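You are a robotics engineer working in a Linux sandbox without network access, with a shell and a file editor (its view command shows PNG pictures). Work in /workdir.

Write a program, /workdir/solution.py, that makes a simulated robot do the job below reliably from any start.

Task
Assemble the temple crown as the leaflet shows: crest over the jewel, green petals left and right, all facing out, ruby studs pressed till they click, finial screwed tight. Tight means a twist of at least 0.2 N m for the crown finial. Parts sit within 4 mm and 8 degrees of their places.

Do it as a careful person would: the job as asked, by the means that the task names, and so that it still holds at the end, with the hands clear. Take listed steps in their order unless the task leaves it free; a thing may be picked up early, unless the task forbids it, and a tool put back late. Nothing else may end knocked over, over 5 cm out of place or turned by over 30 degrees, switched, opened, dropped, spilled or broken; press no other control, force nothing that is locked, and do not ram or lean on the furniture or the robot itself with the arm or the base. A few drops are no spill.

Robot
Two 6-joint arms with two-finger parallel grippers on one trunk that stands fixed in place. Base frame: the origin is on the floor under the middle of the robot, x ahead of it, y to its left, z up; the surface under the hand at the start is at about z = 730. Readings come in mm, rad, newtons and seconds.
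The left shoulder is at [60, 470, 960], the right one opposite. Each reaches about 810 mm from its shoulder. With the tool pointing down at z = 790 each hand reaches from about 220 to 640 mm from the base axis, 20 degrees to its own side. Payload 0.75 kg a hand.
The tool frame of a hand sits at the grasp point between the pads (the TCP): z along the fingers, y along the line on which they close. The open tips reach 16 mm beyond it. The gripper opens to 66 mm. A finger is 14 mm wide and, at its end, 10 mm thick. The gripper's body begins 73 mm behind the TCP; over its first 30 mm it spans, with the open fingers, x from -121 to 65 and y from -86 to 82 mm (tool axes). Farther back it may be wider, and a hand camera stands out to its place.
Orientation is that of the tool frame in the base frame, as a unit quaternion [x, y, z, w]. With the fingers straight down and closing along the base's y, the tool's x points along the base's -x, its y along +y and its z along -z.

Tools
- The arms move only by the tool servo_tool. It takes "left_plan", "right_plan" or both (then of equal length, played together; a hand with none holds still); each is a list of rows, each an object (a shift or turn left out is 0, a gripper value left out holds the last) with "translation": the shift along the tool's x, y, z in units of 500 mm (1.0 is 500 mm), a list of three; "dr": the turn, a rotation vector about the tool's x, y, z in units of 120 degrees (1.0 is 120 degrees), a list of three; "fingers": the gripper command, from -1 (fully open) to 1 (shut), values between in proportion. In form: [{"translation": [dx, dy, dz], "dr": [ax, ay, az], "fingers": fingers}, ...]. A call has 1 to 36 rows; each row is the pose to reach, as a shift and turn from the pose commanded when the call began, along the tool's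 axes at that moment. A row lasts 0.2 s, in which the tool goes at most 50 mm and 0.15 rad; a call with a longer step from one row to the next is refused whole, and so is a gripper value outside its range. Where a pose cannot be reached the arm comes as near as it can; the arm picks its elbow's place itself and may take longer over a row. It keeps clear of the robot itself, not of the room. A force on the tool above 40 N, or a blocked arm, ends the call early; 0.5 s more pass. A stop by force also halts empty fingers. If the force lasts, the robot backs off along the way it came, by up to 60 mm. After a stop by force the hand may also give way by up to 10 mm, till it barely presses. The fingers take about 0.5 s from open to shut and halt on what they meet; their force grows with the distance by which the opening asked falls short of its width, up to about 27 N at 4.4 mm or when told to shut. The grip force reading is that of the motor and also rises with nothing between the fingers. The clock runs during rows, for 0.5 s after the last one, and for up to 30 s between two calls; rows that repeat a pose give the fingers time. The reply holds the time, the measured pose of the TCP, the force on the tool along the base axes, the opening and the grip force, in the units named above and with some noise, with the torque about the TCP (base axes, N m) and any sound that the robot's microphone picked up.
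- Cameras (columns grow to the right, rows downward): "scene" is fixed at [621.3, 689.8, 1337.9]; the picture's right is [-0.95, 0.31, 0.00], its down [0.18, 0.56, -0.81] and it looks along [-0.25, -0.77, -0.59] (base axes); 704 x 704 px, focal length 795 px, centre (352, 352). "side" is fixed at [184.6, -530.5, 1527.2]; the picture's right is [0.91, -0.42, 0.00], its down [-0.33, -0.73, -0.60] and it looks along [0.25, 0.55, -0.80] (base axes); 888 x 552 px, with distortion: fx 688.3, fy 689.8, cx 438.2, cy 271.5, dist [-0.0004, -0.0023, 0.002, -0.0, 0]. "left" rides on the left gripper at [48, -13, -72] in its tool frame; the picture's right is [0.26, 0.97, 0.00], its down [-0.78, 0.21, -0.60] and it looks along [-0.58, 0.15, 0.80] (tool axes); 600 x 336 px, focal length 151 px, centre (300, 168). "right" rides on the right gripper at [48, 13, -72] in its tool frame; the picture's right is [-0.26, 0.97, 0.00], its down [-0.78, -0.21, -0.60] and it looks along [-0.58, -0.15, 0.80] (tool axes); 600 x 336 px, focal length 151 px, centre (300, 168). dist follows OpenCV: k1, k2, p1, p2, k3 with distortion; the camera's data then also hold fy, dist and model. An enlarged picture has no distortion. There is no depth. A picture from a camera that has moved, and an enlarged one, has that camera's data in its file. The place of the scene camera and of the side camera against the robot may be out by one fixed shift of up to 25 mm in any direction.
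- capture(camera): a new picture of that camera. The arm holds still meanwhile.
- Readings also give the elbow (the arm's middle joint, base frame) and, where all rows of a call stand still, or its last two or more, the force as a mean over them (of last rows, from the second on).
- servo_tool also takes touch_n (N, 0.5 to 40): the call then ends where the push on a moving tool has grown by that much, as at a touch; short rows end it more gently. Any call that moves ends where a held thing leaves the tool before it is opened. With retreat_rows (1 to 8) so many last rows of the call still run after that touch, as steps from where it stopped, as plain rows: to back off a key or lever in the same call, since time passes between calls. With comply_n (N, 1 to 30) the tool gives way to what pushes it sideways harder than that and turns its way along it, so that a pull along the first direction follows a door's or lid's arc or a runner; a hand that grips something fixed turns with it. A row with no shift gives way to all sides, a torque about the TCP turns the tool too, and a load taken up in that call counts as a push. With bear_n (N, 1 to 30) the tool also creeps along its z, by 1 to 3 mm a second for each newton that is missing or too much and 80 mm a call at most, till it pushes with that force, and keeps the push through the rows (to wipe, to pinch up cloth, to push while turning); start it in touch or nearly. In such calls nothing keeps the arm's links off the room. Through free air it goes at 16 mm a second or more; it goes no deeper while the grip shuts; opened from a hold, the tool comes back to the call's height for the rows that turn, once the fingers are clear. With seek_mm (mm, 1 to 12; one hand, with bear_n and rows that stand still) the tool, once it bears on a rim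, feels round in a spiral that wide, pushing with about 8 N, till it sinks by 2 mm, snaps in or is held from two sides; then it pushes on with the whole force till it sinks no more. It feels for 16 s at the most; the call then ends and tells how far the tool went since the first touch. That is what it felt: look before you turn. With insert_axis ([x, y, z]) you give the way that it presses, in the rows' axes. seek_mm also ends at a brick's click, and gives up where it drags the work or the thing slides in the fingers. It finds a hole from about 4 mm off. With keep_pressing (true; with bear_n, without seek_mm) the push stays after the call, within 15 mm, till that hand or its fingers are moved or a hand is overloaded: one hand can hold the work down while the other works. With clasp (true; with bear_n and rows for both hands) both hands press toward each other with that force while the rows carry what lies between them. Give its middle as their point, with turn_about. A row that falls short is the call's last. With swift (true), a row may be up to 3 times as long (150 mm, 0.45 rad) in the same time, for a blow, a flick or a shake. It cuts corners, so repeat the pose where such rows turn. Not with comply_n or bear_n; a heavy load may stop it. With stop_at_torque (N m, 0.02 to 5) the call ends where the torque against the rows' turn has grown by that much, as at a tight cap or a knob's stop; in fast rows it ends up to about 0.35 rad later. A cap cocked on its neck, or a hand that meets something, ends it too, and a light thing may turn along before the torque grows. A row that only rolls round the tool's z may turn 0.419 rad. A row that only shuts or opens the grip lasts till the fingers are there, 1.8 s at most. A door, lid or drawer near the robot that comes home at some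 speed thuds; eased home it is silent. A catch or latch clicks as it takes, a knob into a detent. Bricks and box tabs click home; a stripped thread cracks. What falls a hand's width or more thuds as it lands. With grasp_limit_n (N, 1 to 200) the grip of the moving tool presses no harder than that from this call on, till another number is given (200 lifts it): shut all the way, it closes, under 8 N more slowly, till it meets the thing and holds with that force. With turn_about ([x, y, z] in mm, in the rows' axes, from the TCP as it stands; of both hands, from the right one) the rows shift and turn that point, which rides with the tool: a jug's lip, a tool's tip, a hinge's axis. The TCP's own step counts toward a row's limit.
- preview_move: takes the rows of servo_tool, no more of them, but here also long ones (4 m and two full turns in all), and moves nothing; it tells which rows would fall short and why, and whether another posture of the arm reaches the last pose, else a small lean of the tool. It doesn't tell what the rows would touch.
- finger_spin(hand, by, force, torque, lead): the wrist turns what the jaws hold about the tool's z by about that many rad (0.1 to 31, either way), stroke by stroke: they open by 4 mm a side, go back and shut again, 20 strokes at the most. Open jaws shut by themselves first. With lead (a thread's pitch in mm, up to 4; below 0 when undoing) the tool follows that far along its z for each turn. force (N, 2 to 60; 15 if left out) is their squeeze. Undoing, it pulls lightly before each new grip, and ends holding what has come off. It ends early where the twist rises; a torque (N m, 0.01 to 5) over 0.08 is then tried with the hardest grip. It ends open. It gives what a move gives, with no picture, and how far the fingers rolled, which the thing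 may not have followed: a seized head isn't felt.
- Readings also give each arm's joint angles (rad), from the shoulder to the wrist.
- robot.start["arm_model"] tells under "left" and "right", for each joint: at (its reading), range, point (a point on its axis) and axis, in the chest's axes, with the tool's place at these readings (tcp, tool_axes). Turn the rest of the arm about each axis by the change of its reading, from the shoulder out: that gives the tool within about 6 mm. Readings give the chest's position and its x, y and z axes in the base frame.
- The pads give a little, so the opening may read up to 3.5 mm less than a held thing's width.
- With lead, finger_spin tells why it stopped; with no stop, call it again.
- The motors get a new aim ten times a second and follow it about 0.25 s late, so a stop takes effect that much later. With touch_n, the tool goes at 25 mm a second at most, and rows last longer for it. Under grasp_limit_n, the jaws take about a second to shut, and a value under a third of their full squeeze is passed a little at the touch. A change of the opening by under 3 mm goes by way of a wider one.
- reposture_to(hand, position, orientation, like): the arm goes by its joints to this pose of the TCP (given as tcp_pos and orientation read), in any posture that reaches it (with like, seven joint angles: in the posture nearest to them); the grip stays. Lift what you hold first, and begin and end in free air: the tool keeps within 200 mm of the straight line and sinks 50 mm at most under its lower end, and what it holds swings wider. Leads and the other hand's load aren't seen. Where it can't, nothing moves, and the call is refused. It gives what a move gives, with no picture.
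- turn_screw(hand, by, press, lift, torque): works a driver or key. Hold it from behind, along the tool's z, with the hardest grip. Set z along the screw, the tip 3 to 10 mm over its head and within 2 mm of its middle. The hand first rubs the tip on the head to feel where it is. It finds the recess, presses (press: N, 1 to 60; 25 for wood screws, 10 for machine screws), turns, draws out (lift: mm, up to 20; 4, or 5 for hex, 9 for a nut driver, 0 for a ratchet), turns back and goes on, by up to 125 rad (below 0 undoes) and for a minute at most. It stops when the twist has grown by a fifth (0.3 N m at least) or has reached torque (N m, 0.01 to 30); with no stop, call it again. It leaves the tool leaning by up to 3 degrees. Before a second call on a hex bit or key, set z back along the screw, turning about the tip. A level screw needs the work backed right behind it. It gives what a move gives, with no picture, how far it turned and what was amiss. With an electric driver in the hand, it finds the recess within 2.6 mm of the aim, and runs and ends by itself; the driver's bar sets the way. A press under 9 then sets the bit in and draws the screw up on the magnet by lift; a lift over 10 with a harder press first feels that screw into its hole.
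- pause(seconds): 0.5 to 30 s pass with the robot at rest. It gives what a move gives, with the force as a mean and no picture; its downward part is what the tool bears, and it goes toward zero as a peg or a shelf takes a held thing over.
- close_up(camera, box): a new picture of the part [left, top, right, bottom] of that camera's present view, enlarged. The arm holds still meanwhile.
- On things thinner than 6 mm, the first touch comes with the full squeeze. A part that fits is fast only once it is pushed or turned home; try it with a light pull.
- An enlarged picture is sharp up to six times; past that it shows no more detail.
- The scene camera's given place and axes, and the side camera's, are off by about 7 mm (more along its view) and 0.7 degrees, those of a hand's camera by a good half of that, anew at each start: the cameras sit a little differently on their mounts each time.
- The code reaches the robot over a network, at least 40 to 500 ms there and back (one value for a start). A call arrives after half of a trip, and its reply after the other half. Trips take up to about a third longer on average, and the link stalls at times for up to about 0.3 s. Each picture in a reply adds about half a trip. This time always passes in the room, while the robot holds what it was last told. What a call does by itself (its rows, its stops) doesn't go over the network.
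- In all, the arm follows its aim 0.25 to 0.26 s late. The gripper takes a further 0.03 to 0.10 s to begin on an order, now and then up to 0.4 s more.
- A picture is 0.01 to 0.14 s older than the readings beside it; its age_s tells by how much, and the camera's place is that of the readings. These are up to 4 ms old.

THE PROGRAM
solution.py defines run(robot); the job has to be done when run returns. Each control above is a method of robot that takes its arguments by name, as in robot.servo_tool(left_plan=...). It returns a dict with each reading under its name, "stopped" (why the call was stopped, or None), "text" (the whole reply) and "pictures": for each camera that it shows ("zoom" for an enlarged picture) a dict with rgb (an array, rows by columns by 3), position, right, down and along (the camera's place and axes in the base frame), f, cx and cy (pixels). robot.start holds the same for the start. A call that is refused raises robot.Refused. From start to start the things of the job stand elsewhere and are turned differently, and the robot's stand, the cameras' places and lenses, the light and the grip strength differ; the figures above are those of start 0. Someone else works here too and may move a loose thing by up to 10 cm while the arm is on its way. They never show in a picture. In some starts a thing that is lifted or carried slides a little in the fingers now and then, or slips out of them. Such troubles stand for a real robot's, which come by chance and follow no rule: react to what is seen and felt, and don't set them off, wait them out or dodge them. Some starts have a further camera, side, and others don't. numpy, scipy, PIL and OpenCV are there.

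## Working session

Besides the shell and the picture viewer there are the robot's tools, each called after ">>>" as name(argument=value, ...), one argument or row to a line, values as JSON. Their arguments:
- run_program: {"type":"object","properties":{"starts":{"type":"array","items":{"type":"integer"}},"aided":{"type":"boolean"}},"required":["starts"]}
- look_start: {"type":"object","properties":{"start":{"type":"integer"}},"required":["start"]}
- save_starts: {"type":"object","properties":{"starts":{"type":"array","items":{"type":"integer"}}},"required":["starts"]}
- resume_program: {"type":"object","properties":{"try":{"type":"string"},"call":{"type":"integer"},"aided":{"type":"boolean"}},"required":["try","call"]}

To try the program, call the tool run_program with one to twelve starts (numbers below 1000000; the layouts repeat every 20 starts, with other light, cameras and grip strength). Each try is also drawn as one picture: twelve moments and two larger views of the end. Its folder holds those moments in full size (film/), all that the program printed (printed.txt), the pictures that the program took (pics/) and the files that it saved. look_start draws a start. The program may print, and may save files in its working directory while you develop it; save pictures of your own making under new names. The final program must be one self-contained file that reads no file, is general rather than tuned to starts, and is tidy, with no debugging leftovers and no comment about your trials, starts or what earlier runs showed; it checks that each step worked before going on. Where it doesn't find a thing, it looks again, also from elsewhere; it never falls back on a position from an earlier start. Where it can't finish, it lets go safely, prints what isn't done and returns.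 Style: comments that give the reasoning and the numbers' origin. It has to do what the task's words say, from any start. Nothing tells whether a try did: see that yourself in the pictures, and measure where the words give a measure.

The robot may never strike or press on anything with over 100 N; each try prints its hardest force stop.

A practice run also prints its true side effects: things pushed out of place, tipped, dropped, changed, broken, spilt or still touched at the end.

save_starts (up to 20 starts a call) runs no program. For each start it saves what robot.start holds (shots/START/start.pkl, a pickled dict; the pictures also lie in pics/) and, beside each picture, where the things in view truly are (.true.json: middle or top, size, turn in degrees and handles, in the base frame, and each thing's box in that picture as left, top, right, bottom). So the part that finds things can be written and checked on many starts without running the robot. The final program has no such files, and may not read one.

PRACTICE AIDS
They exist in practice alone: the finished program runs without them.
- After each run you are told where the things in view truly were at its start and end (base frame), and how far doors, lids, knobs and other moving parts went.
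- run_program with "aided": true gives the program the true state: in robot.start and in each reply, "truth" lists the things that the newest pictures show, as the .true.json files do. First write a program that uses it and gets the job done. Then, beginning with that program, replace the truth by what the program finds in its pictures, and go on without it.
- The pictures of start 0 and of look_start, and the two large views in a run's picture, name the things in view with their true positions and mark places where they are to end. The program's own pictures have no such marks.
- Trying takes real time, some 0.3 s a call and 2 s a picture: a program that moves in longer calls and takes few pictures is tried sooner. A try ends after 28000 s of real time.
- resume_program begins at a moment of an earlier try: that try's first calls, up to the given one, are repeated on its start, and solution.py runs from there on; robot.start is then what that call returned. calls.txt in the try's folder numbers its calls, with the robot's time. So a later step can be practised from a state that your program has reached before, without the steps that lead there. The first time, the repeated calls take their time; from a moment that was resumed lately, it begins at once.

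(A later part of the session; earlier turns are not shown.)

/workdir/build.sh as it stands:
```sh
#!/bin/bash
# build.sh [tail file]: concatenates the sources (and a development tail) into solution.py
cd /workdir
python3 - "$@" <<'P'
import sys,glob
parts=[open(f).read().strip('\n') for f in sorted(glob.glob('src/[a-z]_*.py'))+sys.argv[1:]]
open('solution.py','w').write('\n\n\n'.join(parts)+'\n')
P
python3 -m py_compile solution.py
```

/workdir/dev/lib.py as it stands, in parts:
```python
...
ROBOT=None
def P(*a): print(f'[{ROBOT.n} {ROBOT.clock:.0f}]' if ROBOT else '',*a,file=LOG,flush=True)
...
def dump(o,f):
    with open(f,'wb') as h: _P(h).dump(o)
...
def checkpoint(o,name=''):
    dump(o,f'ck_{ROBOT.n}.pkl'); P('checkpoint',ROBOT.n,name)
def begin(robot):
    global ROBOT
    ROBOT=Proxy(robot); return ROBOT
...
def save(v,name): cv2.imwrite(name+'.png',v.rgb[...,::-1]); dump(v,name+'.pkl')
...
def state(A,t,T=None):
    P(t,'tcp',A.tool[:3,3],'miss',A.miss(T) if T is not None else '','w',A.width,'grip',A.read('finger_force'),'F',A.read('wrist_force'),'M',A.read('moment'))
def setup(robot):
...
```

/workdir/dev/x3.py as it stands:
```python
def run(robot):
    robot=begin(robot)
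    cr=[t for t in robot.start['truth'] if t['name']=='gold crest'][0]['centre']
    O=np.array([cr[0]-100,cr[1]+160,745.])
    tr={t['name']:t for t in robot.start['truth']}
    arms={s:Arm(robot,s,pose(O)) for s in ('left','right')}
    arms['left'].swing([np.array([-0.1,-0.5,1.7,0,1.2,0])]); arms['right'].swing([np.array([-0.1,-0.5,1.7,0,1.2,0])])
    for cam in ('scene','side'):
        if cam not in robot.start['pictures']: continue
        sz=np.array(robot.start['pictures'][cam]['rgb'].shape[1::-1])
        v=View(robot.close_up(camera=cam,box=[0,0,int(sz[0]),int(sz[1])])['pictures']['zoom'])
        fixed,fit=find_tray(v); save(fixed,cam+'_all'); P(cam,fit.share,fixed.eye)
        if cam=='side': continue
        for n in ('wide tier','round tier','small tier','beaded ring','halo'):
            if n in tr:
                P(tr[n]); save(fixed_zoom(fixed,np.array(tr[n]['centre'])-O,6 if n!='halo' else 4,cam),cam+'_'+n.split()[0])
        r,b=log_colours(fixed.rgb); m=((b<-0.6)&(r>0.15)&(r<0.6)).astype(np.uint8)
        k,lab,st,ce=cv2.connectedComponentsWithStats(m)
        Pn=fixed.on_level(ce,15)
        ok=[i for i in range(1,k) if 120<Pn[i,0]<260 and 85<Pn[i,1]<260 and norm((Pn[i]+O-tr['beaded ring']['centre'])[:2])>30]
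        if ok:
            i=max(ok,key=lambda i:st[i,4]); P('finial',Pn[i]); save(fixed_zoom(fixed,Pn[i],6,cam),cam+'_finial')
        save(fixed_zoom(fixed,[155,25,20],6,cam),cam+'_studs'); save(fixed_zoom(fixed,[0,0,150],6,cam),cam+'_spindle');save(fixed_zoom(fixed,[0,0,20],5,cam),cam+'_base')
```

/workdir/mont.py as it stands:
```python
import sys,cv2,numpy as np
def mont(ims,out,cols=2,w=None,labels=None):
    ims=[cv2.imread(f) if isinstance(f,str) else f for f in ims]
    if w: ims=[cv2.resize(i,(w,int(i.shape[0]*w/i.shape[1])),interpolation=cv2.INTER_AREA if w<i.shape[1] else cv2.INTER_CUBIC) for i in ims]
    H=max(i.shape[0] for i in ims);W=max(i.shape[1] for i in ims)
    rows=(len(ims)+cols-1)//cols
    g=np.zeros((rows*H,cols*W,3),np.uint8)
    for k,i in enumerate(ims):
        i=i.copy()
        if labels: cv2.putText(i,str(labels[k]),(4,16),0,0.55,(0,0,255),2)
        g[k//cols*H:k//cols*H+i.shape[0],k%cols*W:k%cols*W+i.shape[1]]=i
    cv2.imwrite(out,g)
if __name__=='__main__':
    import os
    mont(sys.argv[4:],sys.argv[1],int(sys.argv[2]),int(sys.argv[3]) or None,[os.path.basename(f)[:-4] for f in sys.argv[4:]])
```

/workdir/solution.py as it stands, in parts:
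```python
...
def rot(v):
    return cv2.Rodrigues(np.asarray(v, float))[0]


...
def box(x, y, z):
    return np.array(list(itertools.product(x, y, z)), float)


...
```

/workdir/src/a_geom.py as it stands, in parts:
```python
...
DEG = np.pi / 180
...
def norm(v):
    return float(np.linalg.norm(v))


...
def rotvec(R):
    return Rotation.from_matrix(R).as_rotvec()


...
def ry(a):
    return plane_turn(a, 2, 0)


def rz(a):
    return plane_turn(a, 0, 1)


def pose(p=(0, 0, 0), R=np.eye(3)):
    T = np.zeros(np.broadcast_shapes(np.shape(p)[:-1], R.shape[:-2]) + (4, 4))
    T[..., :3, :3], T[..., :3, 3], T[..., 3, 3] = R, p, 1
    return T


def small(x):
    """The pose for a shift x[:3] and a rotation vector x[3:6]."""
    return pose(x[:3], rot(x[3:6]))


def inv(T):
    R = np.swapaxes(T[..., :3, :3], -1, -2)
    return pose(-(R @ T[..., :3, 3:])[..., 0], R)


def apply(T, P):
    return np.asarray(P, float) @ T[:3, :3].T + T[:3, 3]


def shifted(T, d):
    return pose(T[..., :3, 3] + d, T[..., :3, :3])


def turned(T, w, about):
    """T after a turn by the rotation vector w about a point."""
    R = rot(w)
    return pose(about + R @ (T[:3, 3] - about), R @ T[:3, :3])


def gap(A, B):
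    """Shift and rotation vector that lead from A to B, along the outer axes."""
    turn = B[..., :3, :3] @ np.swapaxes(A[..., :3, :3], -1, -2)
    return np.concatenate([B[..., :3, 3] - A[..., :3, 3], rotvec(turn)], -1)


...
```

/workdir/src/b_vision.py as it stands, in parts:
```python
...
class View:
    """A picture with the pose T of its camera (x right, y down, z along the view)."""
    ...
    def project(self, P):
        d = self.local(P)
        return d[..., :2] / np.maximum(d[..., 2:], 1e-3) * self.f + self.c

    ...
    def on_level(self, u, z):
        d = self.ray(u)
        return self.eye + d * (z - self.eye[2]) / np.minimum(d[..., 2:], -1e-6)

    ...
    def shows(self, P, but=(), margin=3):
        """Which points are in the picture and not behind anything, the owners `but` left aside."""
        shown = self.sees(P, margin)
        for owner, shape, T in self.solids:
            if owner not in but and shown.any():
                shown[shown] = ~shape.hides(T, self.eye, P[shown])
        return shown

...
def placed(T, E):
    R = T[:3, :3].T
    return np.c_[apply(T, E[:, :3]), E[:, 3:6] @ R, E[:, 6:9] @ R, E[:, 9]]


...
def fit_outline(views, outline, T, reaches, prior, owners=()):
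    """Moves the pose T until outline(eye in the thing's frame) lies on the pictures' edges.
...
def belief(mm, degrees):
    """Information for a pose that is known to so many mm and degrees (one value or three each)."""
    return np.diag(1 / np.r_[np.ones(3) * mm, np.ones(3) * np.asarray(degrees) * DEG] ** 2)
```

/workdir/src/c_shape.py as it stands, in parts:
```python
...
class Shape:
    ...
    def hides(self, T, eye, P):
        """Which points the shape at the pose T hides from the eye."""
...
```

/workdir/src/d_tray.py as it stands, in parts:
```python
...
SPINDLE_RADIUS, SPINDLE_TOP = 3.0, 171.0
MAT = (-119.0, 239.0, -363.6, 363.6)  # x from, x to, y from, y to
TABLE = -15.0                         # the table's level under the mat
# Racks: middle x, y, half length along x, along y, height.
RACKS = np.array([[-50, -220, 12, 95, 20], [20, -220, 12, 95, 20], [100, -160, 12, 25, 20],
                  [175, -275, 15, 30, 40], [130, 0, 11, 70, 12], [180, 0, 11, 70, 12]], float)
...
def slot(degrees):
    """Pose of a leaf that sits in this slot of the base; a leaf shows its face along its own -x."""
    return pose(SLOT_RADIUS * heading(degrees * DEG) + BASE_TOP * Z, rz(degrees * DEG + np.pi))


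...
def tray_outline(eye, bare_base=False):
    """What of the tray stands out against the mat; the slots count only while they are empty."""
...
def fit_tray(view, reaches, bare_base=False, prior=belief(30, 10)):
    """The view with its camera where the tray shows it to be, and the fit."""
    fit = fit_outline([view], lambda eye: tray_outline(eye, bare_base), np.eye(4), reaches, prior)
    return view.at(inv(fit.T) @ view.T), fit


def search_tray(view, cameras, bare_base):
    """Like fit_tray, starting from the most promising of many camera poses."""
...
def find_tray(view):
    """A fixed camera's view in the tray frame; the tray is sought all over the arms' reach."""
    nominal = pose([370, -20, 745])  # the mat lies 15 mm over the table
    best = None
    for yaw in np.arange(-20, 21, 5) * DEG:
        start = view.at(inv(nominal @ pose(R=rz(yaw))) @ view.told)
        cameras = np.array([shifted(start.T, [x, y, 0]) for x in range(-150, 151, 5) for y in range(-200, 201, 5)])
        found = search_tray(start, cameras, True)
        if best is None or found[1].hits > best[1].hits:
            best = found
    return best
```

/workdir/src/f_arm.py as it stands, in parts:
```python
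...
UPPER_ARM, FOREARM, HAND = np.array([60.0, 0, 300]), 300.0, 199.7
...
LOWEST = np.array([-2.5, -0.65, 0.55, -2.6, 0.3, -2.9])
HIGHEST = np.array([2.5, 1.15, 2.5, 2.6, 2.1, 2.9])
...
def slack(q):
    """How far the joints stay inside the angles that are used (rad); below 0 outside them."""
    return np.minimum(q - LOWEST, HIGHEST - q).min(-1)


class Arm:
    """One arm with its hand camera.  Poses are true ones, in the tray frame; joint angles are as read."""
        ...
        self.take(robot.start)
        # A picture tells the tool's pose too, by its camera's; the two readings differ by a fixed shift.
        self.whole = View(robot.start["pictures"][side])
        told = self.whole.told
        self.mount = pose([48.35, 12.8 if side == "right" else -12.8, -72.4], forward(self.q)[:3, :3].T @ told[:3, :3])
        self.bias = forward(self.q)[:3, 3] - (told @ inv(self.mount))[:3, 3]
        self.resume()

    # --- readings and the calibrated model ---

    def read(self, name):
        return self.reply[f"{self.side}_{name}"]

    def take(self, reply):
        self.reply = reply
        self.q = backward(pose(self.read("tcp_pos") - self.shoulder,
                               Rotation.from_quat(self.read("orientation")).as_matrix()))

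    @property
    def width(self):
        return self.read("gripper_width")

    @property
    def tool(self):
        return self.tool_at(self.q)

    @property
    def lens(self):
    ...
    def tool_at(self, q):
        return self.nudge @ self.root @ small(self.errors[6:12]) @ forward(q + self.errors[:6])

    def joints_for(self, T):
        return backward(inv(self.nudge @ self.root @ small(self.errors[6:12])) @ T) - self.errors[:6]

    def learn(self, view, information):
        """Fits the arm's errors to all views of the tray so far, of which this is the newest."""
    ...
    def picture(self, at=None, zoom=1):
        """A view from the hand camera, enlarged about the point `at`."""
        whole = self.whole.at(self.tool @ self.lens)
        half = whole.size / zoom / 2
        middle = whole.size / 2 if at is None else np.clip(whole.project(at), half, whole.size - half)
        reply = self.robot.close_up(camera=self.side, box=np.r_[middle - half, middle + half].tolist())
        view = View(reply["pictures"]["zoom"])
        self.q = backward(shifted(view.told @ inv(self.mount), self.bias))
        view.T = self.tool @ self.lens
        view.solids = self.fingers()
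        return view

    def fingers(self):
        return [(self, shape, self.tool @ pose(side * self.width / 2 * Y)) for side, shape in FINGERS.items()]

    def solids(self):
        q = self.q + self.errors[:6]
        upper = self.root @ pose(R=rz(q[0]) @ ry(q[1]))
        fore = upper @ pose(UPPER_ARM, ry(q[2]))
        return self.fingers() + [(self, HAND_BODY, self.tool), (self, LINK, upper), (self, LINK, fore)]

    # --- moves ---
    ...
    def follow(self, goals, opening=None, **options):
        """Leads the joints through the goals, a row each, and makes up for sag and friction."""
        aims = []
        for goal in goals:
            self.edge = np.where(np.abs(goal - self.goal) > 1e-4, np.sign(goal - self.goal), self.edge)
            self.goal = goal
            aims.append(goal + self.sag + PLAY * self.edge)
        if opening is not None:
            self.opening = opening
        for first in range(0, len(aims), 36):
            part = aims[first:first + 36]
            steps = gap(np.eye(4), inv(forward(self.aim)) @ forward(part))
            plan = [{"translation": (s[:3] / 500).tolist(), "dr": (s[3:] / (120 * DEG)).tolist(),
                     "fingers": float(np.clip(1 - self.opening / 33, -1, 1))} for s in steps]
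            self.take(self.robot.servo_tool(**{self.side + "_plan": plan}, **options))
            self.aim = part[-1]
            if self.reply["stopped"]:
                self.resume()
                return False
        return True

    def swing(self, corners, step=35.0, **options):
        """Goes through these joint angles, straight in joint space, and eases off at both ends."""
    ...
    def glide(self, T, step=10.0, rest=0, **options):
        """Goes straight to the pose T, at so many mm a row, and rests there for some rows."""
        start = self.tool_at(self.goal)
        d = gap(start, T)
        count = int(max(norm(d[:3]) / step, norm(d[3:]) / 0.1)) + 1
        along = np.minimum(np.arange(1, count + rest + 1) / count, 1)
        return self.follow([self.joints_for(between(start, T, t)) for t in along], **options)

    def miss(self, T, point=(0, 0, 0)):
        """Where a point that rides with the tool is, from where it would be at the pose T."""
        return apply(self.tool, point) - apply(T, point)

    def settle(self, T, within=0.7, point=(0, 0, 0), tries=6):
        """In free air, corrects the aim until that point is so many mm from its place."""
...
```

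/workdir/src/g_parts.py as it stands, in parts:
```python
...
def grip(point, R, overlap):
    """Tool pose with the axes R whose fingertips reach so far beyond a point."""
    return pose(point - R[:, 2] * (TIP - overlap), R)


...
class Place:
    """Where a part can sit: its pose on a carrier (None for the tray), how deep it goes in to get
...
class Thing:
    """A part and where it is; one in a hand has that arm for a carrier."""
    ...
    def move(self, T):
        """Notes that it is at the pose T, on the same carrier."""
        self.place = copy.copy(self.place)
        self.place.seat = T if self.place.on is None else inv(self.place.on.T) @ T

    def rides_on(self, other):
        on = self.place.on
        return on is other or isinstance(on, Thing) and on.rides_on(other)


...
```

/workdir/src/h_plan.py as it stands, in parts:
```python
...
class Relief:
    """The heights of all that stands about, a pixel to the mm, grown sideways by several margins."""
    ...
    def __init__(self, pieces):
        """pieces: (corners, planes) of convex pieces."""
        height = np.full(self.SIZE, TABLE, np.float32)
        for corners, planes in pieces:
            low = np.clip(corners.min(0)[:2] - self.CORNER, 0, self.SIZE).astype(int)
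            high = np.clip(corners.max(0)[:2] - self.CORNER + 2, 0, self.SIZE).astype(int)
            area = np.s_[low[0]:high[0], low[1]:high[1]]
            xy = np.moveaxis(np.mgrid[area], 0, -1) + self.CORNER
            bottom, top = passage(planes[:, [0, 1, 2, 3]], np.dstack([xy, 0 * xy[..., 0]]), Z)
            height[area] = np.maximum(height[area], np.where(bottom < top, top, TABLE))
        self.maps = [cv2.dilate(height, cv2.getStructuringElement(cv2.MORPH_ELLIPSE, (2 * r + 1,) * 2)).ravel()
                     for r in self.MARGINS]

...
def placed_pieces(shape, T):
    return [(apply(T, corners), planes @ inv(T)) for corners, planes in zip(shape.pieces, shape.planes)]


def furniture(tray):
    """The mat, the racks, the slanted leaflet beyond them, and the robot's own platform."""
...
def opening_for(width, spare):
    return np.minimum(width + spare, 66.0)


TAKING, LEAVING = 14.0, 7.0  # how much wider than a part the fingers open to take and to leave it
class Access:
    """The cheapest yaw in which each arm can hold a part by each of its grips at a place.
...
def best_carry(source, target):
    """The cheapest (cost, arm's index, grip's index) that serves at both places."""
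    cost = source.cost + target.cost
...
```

View /workdir/v/a.png

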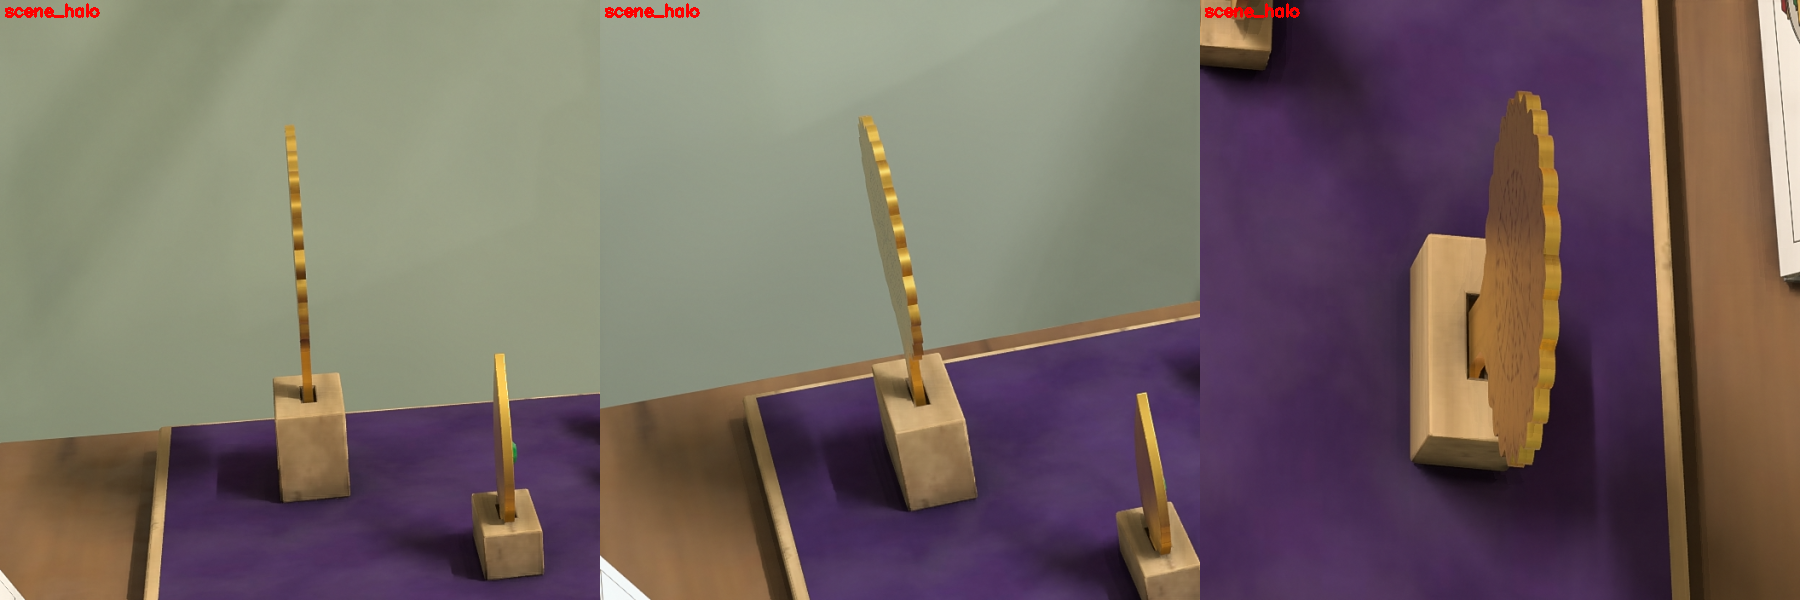

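```bash
cd /workdir; python3 - <<'P'
import cv2,numpy as np
a=cv2.imread('runs/010_start1/scene_halo.png'); print(a.shape)
c=a[120:440,290:390]; c=cv2.resize(c,(800,800),interpolation=cv2.INTER_CUBIC)
c=np.clip((c.astype(float)-110)*2.5+110,0,255).astype(np.uint8)
import glob
L=[cv2.imread(f) for f in sorted(glob.glob('runs/003_start0/pics/0[34]*_zoom.png'))]
print([l.shape for l in L])
out=[c]+[cv2.resize(l,(800,int(800*l.shape[0]/l.shape[1]))) for l in L]
cv2.imwrite('v/b0.png',c)
for i,o in enumerate(out[1:]): cv2.imwrite(f'v/b{i+1}.png',o)
P
python3 mont.py v/a.png 3 640 v/b0.png v/b1.png v/b2.png v/b3.png v/b4.png
```

```text
(704, 704, 3)
[(336, 600, 3), (336, 600, 3), (336, 600, 3), (336, 600, 3)]
```

View /workdir/v/a.png

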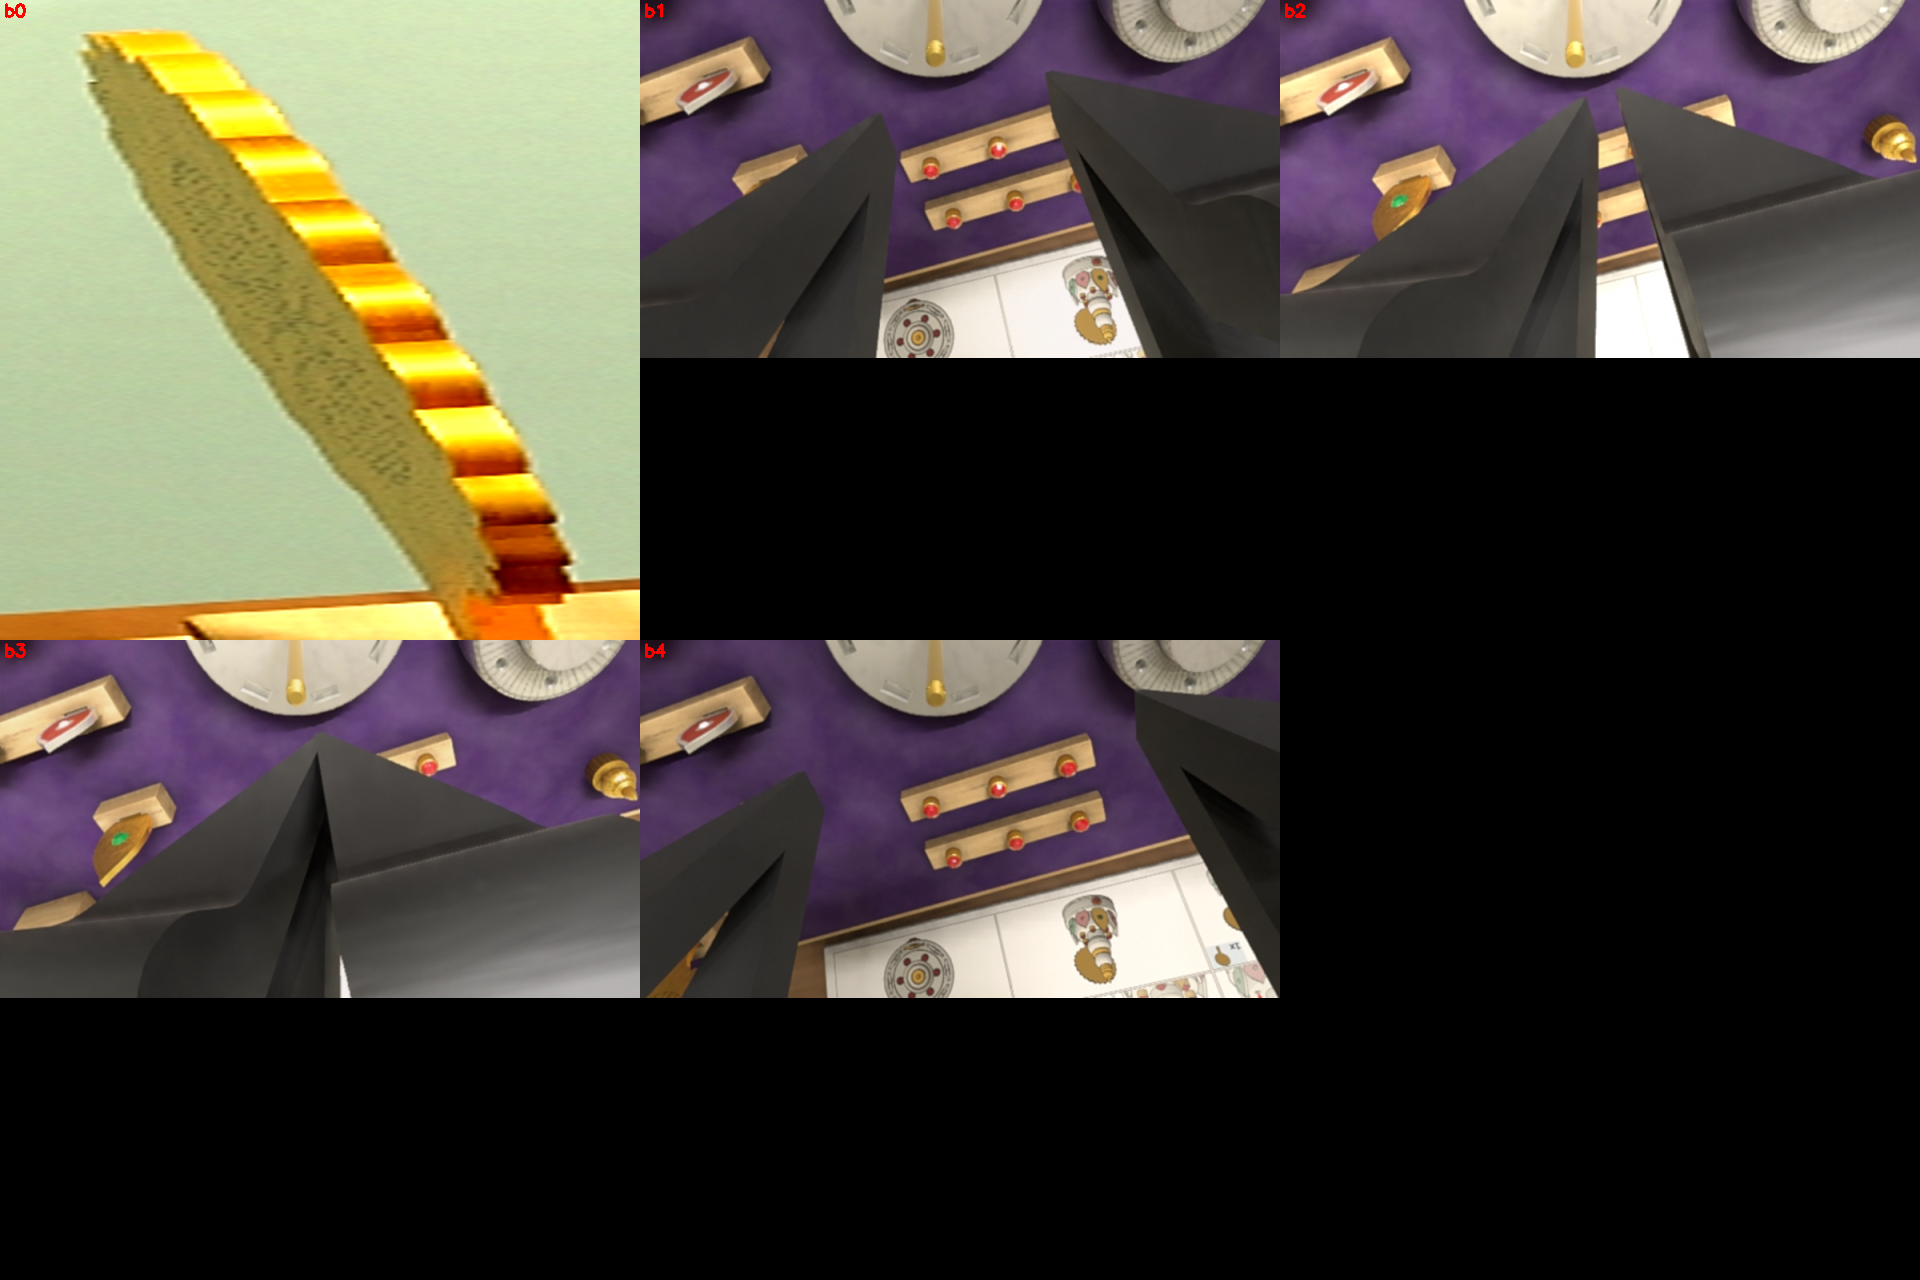

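```bash
cd /workdir; python3 - <<'P'
s=open('src/f_arm.py').read()
s=s.replace('''    @property
    def lens(self):''','''    T = tool  # as the carrier of what it holds

    @property
    def lens(self):''')
s=s.replace('''    def solids(self):
        q = self.q + self.errors[:6]
        upper = self.root @ pose(R=rz(q[0]) @ ry(q[1]))
        fore = upper @ pose(UPPER_ARM, ry(q[2]))
        return self.fingers() + [(self, HAND_BODY, self.tool), (self, LINK, upper), (self, LINK, fore)]
''','''    def body(self, q):
        upper = self.root @ pose(R=rz(q[0]) @ ry(q[1]))
        fore = upper @ pose(UPPER_ARM, ry(q[2]))
        return [(self, HAND_BODY, self.tool_at(q)), (self, LINK, upper), (self, LINK, fore)]
''')
s=s.replace("        view.solids = self.fingers()\n","")
s=s.replace('''        for goal in goals:
            self.edge''','''        for goal in np.clip(goals, LOWEST - 0.1, HIGHEST + 0.05):
            self.edge''')
s=s.replace('''    def miss(self''','''    def grip(self, opening, **options):
        """Sets the fingers; the second row gives them time."""
        return self.follow([self.goal] * 2, opening, **options)

    def miss(self''')
open('src/f_arm.py','w').write(s)
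s=open('src/h_plan.py').read()
s=s.replace("planes[:, [0, 1, 2, 3]]","planes")
open('src/h_plan.py','w').write(s)
P
cat > src/i_room.py <<'E'
# ---------------------------------------------------------------------------------------------
# The room as the program knows it: cameras, arms and things, and moves through the free air
# ---------------------------------------------------------------------------------------------

class Trouble(Exception):
    """A step didn't come out as it should."""


class Room:
    def __init__(self, robot):
        self.robot = robot
        scene, fit = find_tray(View(robot.start["pictures"]["scene"]))
        if fit.share < 0.25:
            raise Trouble("the tray isn't in sight")
        seen = scene.told @ inv(scene.T)
        tray = pose([seen[0, 3], seen[1, 3], MAT_HEIGHT], rz(rotvec(seen[:3, :3])[2]))
        self.furniture = furniture(tray)
        self.arms = [Arm(robot, side, tray) for side in ("left", "right")]
        self.base = Thing(BASE, Place(None, pose()))
        self.things = [self.base]
        self.cameras = {"scene": scene}
        if "side" in robot.start["pictures"]:
            side = View(robot.start["pictures"]["side"])
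            self.cameras["side"] = side.at(inv(tray) @ side.told)
        self.rests = {arm: self.resting_place(arm) for arm in self.arms}

    def other(self, arm):
        return self.arms[arm is self.arms[0]]

    def held_by(self, arm):
        return [thing for thing in self.things if thing.place.on is arm]

    def relief(self, *but):
        standing = [t for t in self.things if t not in but and not isinstance(t.place.on, Arm)]
        return Relief(self.furniture + [piece for t in standing for piece in placed_pieces(t.shape, t.T)])

    # --- moves ---

    def headroom(self, arm, T, opening, relief):
        load = [apply(thing.place.seat, thing.shape.points[::3]) for thing in self.held_by(arm)]
        return relief.headroom(T, opening, *load)

    def rise(self, arm, least=0.0):
        """Lifts the hand straight up until it can travel."""
        T = arm.tool_at(arm.goal)
        height = max(self.headroom(arm, T[None], arm.width, self.relief())[0], least)
        if height > 3:
            arm.glide(shifted(T, height * Z), 15)

    def travel(self, arm, q, opening=None):
        """Takes the hand over all that stands about, to these joint angles."""
        relief = self.relief()
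        ends = np.array([arm.goal, q])
        width = max(arm.width, opening or 0)
        allowed = max(self.headroom(arm, arm.tool_at(ends), width, relief).max(), 0) + 4
        for lifts in sorted(itertools.product(range(0, 281, 40), repeat=2), key=sum):
            raised = np.clip(arm.joints_for(shifted(arm.tool_at(ends), np.outer(lifts, Z))), LOWEST, HIGHEST)
            corners = np.array([ends[0], raised[0], raised[1], ends[1]])
            path = np.vstack([np.linspace(a, b, n) for a, b, n in zip(corners, corners[1:], (4, 50, 4))])
            if self.headroom(arm, arm.tool_at(path), width, relief).max() <= allowed:
                break
        if not arm.swing(corners[1:], opening=opening):
            raise Trouble(f"the {arm.side} arm was stopped on its way")

    def hover(self, arm, T, least, opening=None):
        """Brings the hand over the pose T, the other arm having made way; returns the height over it."""
        self.park(self.other(arm))
        height = max(self.headroom(arm, T[None], opening or arm.width, self.relief())[0], least)
        self.travel(arm, arm.joints_for(shifted(T, height * Z)), opening)
        return height

    def resting_place(self, arm):
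        """Joint angles off to the arm's side at which it hides least of the tray from the fixed cameras."""
        outward = 1 if arm.side == "left" else -1
        spots = np.vstack([box(range(-100, 240, 60), range(-300, 480, 60), [20]),
                           box(range(-60, 61, 30), range(-60, 61, 30), (40, 100, 160))])

        def hidden(q):
            return sum(np.any([shape.hides(T, view.eye, spots) for _, shape, T in arm.body(q)], 0).sum()
                       for view in self.cameras.values()) + 20 * abs(q[0])

        return min((np.array([outward * waist, shoulder, elbow, 0, 1.4, 0]) for waist in (0.1, 0.5, 0.9, 1.3)
                    for shoulder, elbow in ((-0.45, 1.8), (0.1, 1.35))), key=hidden)

    def park(self, arm):
        if np.abs(arm.goal - self.rests[arm]).max() > 0.1:
            self.travel(arm, self.rests[arm])

    # --- pictures ---

    def solids(self, seer=None):
        solids = [(thing, thing.shape, thing.T) for thing in self.things]
        for arm in self.arms:
            solids += arm.fingers() + (arm.body(arm.q) if arm is not seer else [])
        return solids

    def look(self, arm, at=None, zoom=1):
        view = arm.picture(at, zoom)
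        view.solids = self.solids(arm)
        return view

    def look_close(self, arm, at, radius):
        """The hand camera's picture of all within this radius of a point."""
        distance = norm(at - (arm.tool @ arm.lens)[:3, 3])
        return self.look(arm, at, np.clip(arm.whole.size[1] / 2 * distance / radius / arm.whole.f, 1, 6))

    def watch(self, name, at=None, radius=None):
        """A fixed camera's picture, of all within a radius of a point if these are given."""
        whole = self.cameras[name]
        half = middle = whole.size / 2
        if at is not None:
            half = half * np.clip(radius * whole.f / norm(at - whole.eye) / half.min(), 1 / 6, 1)
            middle = np.clip(whole.project(at), half, whole.size - half)
        reply = self.robot.close_up(camera=name, box=np.r_[middle - half, middle + half].tolist())
        view = View(reply["pictures"]["zoom"], whole.T)
        view.solids = self.solids()
        return view

    def watchers(self, at, radius, but=()):
        """Close-ups from those fixed cameras that have a free view of some of this region."""
        spots = at + radius * box(*[(-0.4, 0.4)] * 3)
        names = []
        for name, whole in self.cameras.items():
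            whole.solids = self.solids()
            if whole.shows(spots, but).sum() >= 3:
                names.append(name)
        return [self.watch(name, at, radius) for name in names]

    # --- calibration ---

    def calibrate(self):
        """Each arm looks at the tray from several sides; the fixed cameras' places are set right, too."""
        rng = np.random.default_rng(1)
        views = []
        for arm, aside in zip(self.arms, ([60, 200, 10], [60, -130, 20])):
            self.park(self.other(arm))
            for attempt in range(12):
                done = len(arm.sightings)
                at = np.array(aside if attempt % 2 else [30, 0, 30], float)
                self.travel(arm, self.lookout(arm, at, rng))
                # The readings are up to 6 degrees off at first, and good to a degree after three views.
                doubt = np.arange(-12, 13, 2) if done < 1 else np.arange(-6, 7, 2) if done < 3 else [0]
                whole = self.look(arm)
                cameras = [turned(whole.T, DEG * np.array(w), arm.tool[:3, 3]) for w in itertools.product(doubt, repeat=3)]
                found, _ = search_tray(whole, np.array(cameras), True)
                views = [found, self.look(arm, at, 2.5).at(found.T)]
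                fit = fit_outline(views, lambda eye: tray_outline(eye, True), pose(), [4, 3, 2, 2], belief(30, 10), [self.base])
                if fit.share > 0.5 and fit.hits > 120:
                    arm.learn(found.at(inv(fit.T) @ found.T), fit.information)
                if len(arm.sightings) == 5:
                    break
            else:
                raise Trouble(f"the {arm.side} hand's camera doesn't make out the tray")
        self.park(self.arms[1])
        for name, whole in list(self.cameras.items()):
            cameras = np.array([shifted(whole.T, d) for d in box(*[range(-40, 41, 5)] * 2, [-20, 0, 20])])
            found, _ = search_tray(self.watch(name), cameras, True)
            self.cameras[name] = whole.at(found.T)
            views = [found, self.watch(name, np.array([60.0, -60, 20]), 170)]
            fit = fit_outline(views, lambda eye: tray_outline(eye, True), pose(), [4, 3, 2, 2], belief(30, 10), [self.base])
            self.cameras[name] = whole.at(inv(fit.T) @ found.T)
            if fit.share < 0.5 or fit.hits < 120:
                del self.cameras[name]

    def lookout(self, arm, at, rng):
        """Joint angles for a view of a point from a random side, with the hand well over everything."""
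        toward = at - arm.root[:3, 3]
        for _ in range(5000):
            yaw, lean, roll = rng.uniform([-50, -40, -130], [50, 0, 130]) * DEG
            R = rz(np.arctan2(toward[1], toward[0]) + yaw) @ ry(lean) @ rz(roll) @ np.diag([-1.0, 1, -1])
            camera = pose(R=R) @ arm.lens
            T = pose(at - camera[:3, 2] * rng.uniform(260, 340) - camera[:3, 3], R)
            if T[2, 3] > SPINDLE_TOP + 65 and slack(arm.joints_for(T)) > 0.1:
                return arm.joints_for(T)
        raise Trouble("there is no place to look from")

    def take_bearings(self, arm, at):
        """Adds a view of the racks and the mat's border from where the hand is to the arm's calibration."""
        view, fit = fit_tray(self.look(arm, at, 1.5), [5, 3, 2, 2], prior=belief(5, 2))
        if fit.share > 0.5 and fit.hits > 30:
            arm.learn(view, fit.information)
E
python3 - <<'P'
s=open('/workdir/src/d_tray.py').read()
s=s.replace('''TABLE = -15.0                         # the table's level under the mat
''','''TABLE = -15.0                         # the table's level under the mat
MAT_HEIGHT = 730.0 - TABLE            # over the floor
''')
s=s.replace('''    nominal = pose([370, -20, 745])  # the mat lies 15 mm over the table
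''','''    nominal = pose([370, -20, MAT_HEIGHT])
''')
open('/workdir/src/d_tray.py','w').write(s)
P
cat > dev/x4.py <<'E'
FIN={0:None,19:(207,221),1:(191,104),14:(142,85)}
def tstate(J,kind):
    r=[t for t in ROBOT.last.get('truth',[]) if kind.name in t['name'] or (kind is STUD and 'stud' in t['name'])]
    return r
def crown_of(J): return [t for t in J.things if t is J.base or t.rides_on(J.base)]
def measure(J,things,views,prior,reaches=(6,4,3,2)):
    lead=things[0]; rel=[inv(lead.T)@t.T for t in things]
    def outline(eye):
        out=[]
        for t,r in zip(things,rel):
            E=placed(r,t.shape.outline(apply(inv(r),eye)))
            for o,ro in zip(things,rel):
                if o is not t and len(E): E=E[~o.shape.hides(ro,eye,E[:,:3])]
            out.append(E)
        return np.vstack(out)
    return fit_outline(views,outline,lead.T,reaches,prior,things)
def rep(name,T,f):
    g=gap(T,f.T); P('  fit',name,f.hits,round(f.share,2),g[:3],g[3:]/DEG)
N=[0]
def snap(J,v,name,things):
    v=copy.copy(v); v.things=[(J.things.index(t),t.T) for t in things]; save(v,f'p{ROBOT.n:04d}_{name}')
DATA=[]
def logf(A): DATA.append((A.side,A.aim.copy(),A.q.copy(),np.array(A.read('wrist_force')),np.array(A.read('moment')))); pickle.dump(DATA,open('force.pkl','wb'))
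def take(J,A,t,g,turn):
    k=t.kind; t.move(t.T@k.turns[turn]); G=k.grips[g]; op=float(opening_for(k.widths[g],TAKING))
    J.hover(A,t.T@G,45,op)
    J.take_bearings(A,t.middle)
    loose=t.place.depth==0
    v=J.look_close(A,t.middle,t.shape.radius*1.5+10); snap(J,v,'hover',[t])
    f=measure(J,[t],[v],belief([4,4,1],[3,3,3]),(12,8,5,3,2)); rep('hover',t.T,f)
    if loose: t.move(f.T)
    T=t.T@G
    up=min(t.shape.high[2]-apply(G,TIP*Z)[2]+6,22)
    A.glide(shifted(T,up*Z),8); A.settle(shifted(T,up*Z),1.5,TIP*Z,3)
    v=J.look_close(A,t.middle,t.shape.radius*1.5+10); snap(J,v,'near',[t])
    f=measure(J,[t],[v],belief([2,2,1],[2,2,2])); rep('near',t.T,f)
    if loose: t.move(f.T)
    T=t.T@G
    A.glide(T,5); P('  down',A.miss(T,TIP*Z)); A.settle(T,1.0,TIP*Z,4); P('  settled',A.miss(T,TIP*Z))
    before=A.tool
    A.grip(0); P('  shut',A.width,A.read('finger_force'),'moved',gap(before,A.tool)[:3])
    d=gap(pose(),inv(A.tool)@T)*[1,0,1,0,1,0]
    depth=t.place.depth
    t.place=Place(A,small(d)@inv(G))
    v=J.look_close(A,t.middle,t.shape.radius*1.3+5); snap(J,v,'shut',[t])
    A.glide(shifted(A.tool_at(A.goal),(depth+10)*Z),4); P('  lifted',A.width,A.tool[2,3]-before[2,3],'F',A.read('wrist_force'))
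    J.rise(A)
def put(J,A,t,place,turn):
    k=t.kind; S=k.turns[turn]
    D=lambda: place.T@S@inv(t.place.seat)
    J.hover(A,D(),place.depth+25)
    J.take_bearings(A,place.T[:3,3])
    A.glide(shifted(D(),(place.depth+9)*Z),8); A.settle(shifted(D(),(place.depth+9)*Z),2,tries=2)
    mouth=apply(place.T,(place.depth+t.shape.low[2])*Z)
    vs=[J.look_close(A,mouth+10*Z,60)]+J.watchers(mouth+10*Z,70,[t])
    for i,v in enumerate(vs): snap(J,v,f'over{i}',[t]+crown_of(J))
    for v in vs: rep('crown',J.base.T,measure(J,crown_of(J),[v],belief([2,2,0.5],[0.3,0.3,2]))); rep('held',t.T,measure(J,[t],[v],belief(2,2)))
    if place.on is not None:
        f=measure(J,crown_of(J),vs,belief([2,2,0.1],[0.05,0.05,2])); rep('crown all',J.base.T,f); J.base.move(f.T)
        P('  base',J.base.T[:3,3],rotvec(J.base.T[:3,:3])/DEG)
    rep('held all',t.T,measure(J,[t],vs,belief(2,2)))
    P('  truth',[(x['centre'],x['yaw'],x['tilt']) for x in tstate(J,k)][:6],'model',t.middle)
    tip=apply(t.place.seat,t.shape.low[2]*Z)
    checkpoint((J,A,t,place,turn),'over '+k.name)
    for n,off in enumerate([(0,0),(0,0),(1.5,0),(-1.5,0),(0,1.5),(0,-1.5)]):
        E=shifted(D(),np.r_[off,0])
        if n: A.glide(shifted(E,(place.depth+7)*Z),4)
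        A.settle(shifted(E,(place.depth+3)*Z),0.8,tip,5); P('  over',A.miss(shifted(E,(place.depth+3)*Z),tip),gap(E,A.tool)[3:]/DEG)
        z=place.depth+3
        while True:
            h=A.miss(D(),tip)[2]
            z-=3 if h>place.depth-12 or z<6 else min(12,z-3)
            A.glide(shifted(E,z*Z),3); logf(A); m=A.miss(D(),tip)
            P(f'    z {z:.0f}',m,gap(E,A.tool)[3:]/DEG,'F',A.read('wrist_force'))
            if m[2]-z>(8 if m[2]>place.depth-0.8 and place.depth else 20 if k is STUD or m[2]>1.5 else 10 if place.depth==15 else 3): break
        if m[2]<place.depth-2.5 or not place.depth: break
    A.glide(shifted(E,(m[2]-1.5)*Z),3)
    P('  eased',A.miss(D(),tip),'F',A.read('wrist_force'))
    if k is FINIAL: return
    t.place=copy.copy(place); t.place.seat=place.seat@S
    A.grip(float(opening_for(A.width+1,LEAVING))); A.glide(shifted(A.tool_at(A.goal),20*Z),5); J.rise(A,25)
    v=J.look_close(A,t.middle,t.shape.radius*1.5+15); snap(J,v,'after',[t]); rep('after',t.T,measure(J,[t],[v],belief(2,2)))
    P('  truth',[(x['centre'],x['yaw'],x['tilt']) for x in tstate(J,k)][:6],'model',t.middle)
def carry(J,kind,place):
    best=None; cands=[t for t in J.things if t.kind is kind and not t.rides_on(J.base)]
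    for t in cands:
        rel=J.relief(t); a,b=Access(J.arms,rel,kind,t.place,TAKING),Access(J.arms,rel,kind,place,LEAVING); c=best_carry(a,b)
        if best is None or c[0]<best[0]: best=(c[0],t,[(a,b)])
        if kind.name.endswith('petal') or kind is HALO:
            for p in PETAL_RACKS+[CREST_RACK]:
                if any(o is not t and norm(o.T[:3,3]-p.T[:3,3])<5 for o in J.things): continue
                for flip in (0,np.pi):
                    m=Access(J.arms,rel,kind,Place(None,p.seat@pose(R=rz(flip)),p.depth),TAKING)
                    cc=best_carry(a,m)[0]+best_carry(m,b)[0]+6
                    if cc<best[0]: best=(cc,t,[(a,m),(m,b)])
    cost,t,legs=best
    for a,b in legs:
        c,i,g=best_carry(a,b); G=kind.grips[g]
        P('==',kind.name,t.T[:3,3],'->',b.place.T[:3,3],'LR'[i],round(c,1),'lean',round(np.arctan2(-G[2,0],-G[2,2])/DEG))
        take(J,J.arms[i],t,g,a.turn[i,g]); put(J,J.arms[i],t,b.place,b.turn[i,g])
    return t
def populate(J):
    J.things+=[Thing(k,p) for k,p in zip([RED_PETAL,RED_PETAL,GREEN_PETAL,RED_PETAL,RED_PETAL,GREEN_PETAL],PETAL_RACKS)]
    J.things+=[Thing(CREST,CREST_RACK),Thing(HALO,HALO_STAND)]+[Thing(STUD,p) for p in STUD_RACKS]
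def run(robot):
    robot=begin(robot); start=int(os.getcwd().split('start')[-1])
    tr={t['name']:t for t in robot.start['truth']}; o=np.array(tr['gold crest']['centre'])-[100,-160,46]
    J=Room(robot); populate(J)
    for k in (WIDE_TIER,ROUND_TIER,RING,SMALL_TIER):
        x=tr[k.name]; J.things.append(Thing(k,Place(None,pose(np.array(x['centre'])-o-k.shape.middle,rz(x['yaw']*DEG)))))
    xy=FIN[start%20] or J.cameras['scene'].on_level([221,508],7)[:2]
    J.things.append(Thing(FINIAL,Place(None,pose([*xy,0]))))
    J.calibrate(); P('origin',o,J.cameras.keys(),[A.errors for A in J.arms]); checkpoint(J,'calibrated')
    b=J.base
    for k,a in [(CREST,180)]+[(RED_PETAL,a) for a in(45,135,315,225)]+[(GREEN_PETAL,90),(GREEN_PETAL,270)]:
        carry(J,k,Place(b,slot(a),15)); checkpoint(J)
    w=carry(J,WIDE_TIER,Place(b,pose(36*Z),135)); checkpoint(J)
    for p in STUD_HOLES: carry(J,STUD,Place(w,pose(p),7)); checkpoint(J)
    for k,z in((ROUND_TIER,92),(RING,124),(SMALL_TIER,137)): carry(J,k,Place(b,pose(z*Z),171-z)); checkpoint(J)
    for A in J.arms: J.park(A)
E
./build.sh dev/lib.py dev/x4.py; cat dev/mock.py
```

```text
import pickle,sys,numpy as np
exec(open('/workdir/solution.py').read())
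s=pickle.load(open('/workdir/shots/0/start.pkl','rb'))
class R: start=s
A=Arm(R,'left',pose([392,-26,745]));print(A.q,s['left_joint angles'],A.mount.round(3),A.tool.round(2), gap(A.tool,A.tool_at(A.joints_for(A.tool))))
print([len(p) for p in FINGER])
```

```bash
cd /workdir; cat > dev/mock.py <<'E'
# kinematic stand-in for the robot, to catch Python errors: python3 dev/mock.py START
import pickle,sys,os,json,glob,numpy as np
S=int(sys.argv[1]); os.makedirs(f'/tmp/m_start{S}',exist_ok=True); os.chdir(f'/tmp/m_start{S}')
exec(compile(open('/workdir/solution.py').read(),'/workdir/solution.py','exec'))
class Mock:
    class Refused(Exception): pass
    def __init__(s):
        s.start=pickle.load(open(f'/workdir/shots/{S}/start.pkl','rb')); s.r={k:v for k,v in s.start.items() if k!='pictures'}; s.r['text']=''
        s.start['truth']=[t for f in glob.glob(f'/workdir/shots/{S}/pics/*.true.json') for t in json.load(open(f))['things']]
        s.T={h:pose(s.r[h+'_tcp_pos'],Rotation.from_quat(s.r[h+'_orientation']).as_matrix()) for h in('left','right')}
        s.mount={h:inv(s.T[h])@View(s.start['pictures'][h]).told for h in s.T}; s.cmd=dict(s.T)
    def servo_tool(s,left_plan=None,right_plan=None,**o):
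        for h,p in(('left',left_plan),('right',right_plan)):
            if not p: continue
            assert len(p)<=36; last=s.cmd[h]
            for row in p:
                T=s.cmd[h]@pose(np.array(row['translation'])*500,rot(np.array(row['dr'])*120*DEG)); g=gap(last,T); last=T
                assert norm(g[:3])<=50 and norm(g[3:])<=0.15,g
            s.cmd[h]=last; s.T[h]=T=last.copy(); s.r['clock']+=0.2*len(p)+0.7
            s.r[h+'_tcp_pos']=T[:3,3].tolist(); s.r[h+'_orientation']=Rotation.from_matrix(T[:3,:3]).as_quat().tolist(); s.r[h+'_gripper_width']=max(33*(1-p[-1]['fingers']),3)
        return dict(s.r)
    def close_up(s,camera,box):
        p=dict(s.start['pictures'][camera]); H,W=p['rgb'].shape[:2]; k=W/(box[2]-box[0])
        M=np.array([[k,0,-box[0]*k],[0,k,-box[1]*k]]); p['rgb']=cv2.warpAffine(p['rgb'],M,(W,H))
        p['f']*=k; p['cx']=(p['cx']-box[0])*k; p['cy']=(p['cy']-box[1])*k
        if camera in s.T:
            C=s.T[camera]@s.mount[camera]; p.update(position=C[:3,3],right=C[:3,0],down=C[:3,1],along=C[:3,2])
        return dict(pictures={'zoom':p},text='',stopped=None)
if len(sys.argv)>2: exec(sys.argv[2])
run(Mock())
E
cat > /tmp/patch.py <<'E'
_cal=Room.calibrate
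def cal(s):
    try: _cal(s)
    except Trouble as e: print('trouble',e)
Room.calibrate=cal
_tb=Room.take_bearings
Arm.learn=lambda *a: None
_g=Arm.glide
_put=put
def _miss(self,T,point=(0,0,0)):
    m=apply(self.tool,point)-apply(T,point); 
    if sys._getframe(1).f_code.co_name=='put': m[2]=max(m[2],0)
    return m
Arm.miss=_miss
E
time timeout 500 python3 dev/mock.py 0 "exec(open('/tmp/patch.py').read())"; grep -c . /tmp/m_start0/log.txt; grep == /tmp/m_start0/log.txt
```

```text
trouble the left hand's camera doesn't make out the tray
1156
[37 29] == crest [ 100. -160.   20.] -> [-52.   0.  36.] R 2.2 lean -23
[78 74] == red petal [  20. -220.   20.] -> [37.06 36.39 36.1 ] R 2.7 lean -30
[118 119] == red petal [  20. -150.   20.] -> [-36.67  36.08  36.06] R 2.3 lean 23
[158 163] == red petal [ -50. -290.   20.] -> [ 36.98 -37.53  36.23] R 2.3 lean 23
[202 211] == red petal [ -50. -150.   20.] -> [-36.58 -37.84  36.09] R 0.8 lean 30
[245 252] == green petal [  20. -290.   20.] -> [ 0.27 51.11 36.12] R 0.7 lean 30
[287 294] == green petal [ -50. -220.   20.] -> [  0.73 -53.03  36.09] R 0.6 lean -30
[331 338] == wide tier [ 55. 131.   0.] -> [ 0.13 -1.45 35.87] L 0.6 lean 30
[379 397] == ruby stud [130.  50.  12.] -> [-0.46 28.25 74.87] L 1.0 lean -30
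[424 444] == ruby stud [130. -50.  12.] -> [-27.16  12.39  74.85] R 2.0 lean 15
[464 489] == ruby stud [180. -50.  12.] -> [-26.39 -17.72  74.84] R 2.8 lean 23
[509 532] == ruby stud [130.   0.  12.] -> [  0.77 -32.34  74.84] R 0.7 lean -23
[554 579] == ruby stud [180.   0.  12.] -> [ 27.15 -17.23  74.7 ] R 2.0 lean 38
[599 625] == ruby stud [180.  50.  12.] -> [27.04 13.57 74.62] L 6.1 lean 38
[641 673] == round tier [-78. 362.   0.] -> [ 0.26 -1.4  91.55] L 0.3 lean -23
[686 723] == beaded ring [143.  248.   -0.5] -> [  0.59  -1.15 123.6 ] L 0.2 lean 23
[729 766] == small tier [101.  353.   -0.5] -> [  0.14  -1.75 136.53] L 0.2 lean 23
real	1m35.409s
user	1m30.712s
sys	0m6.425s
```

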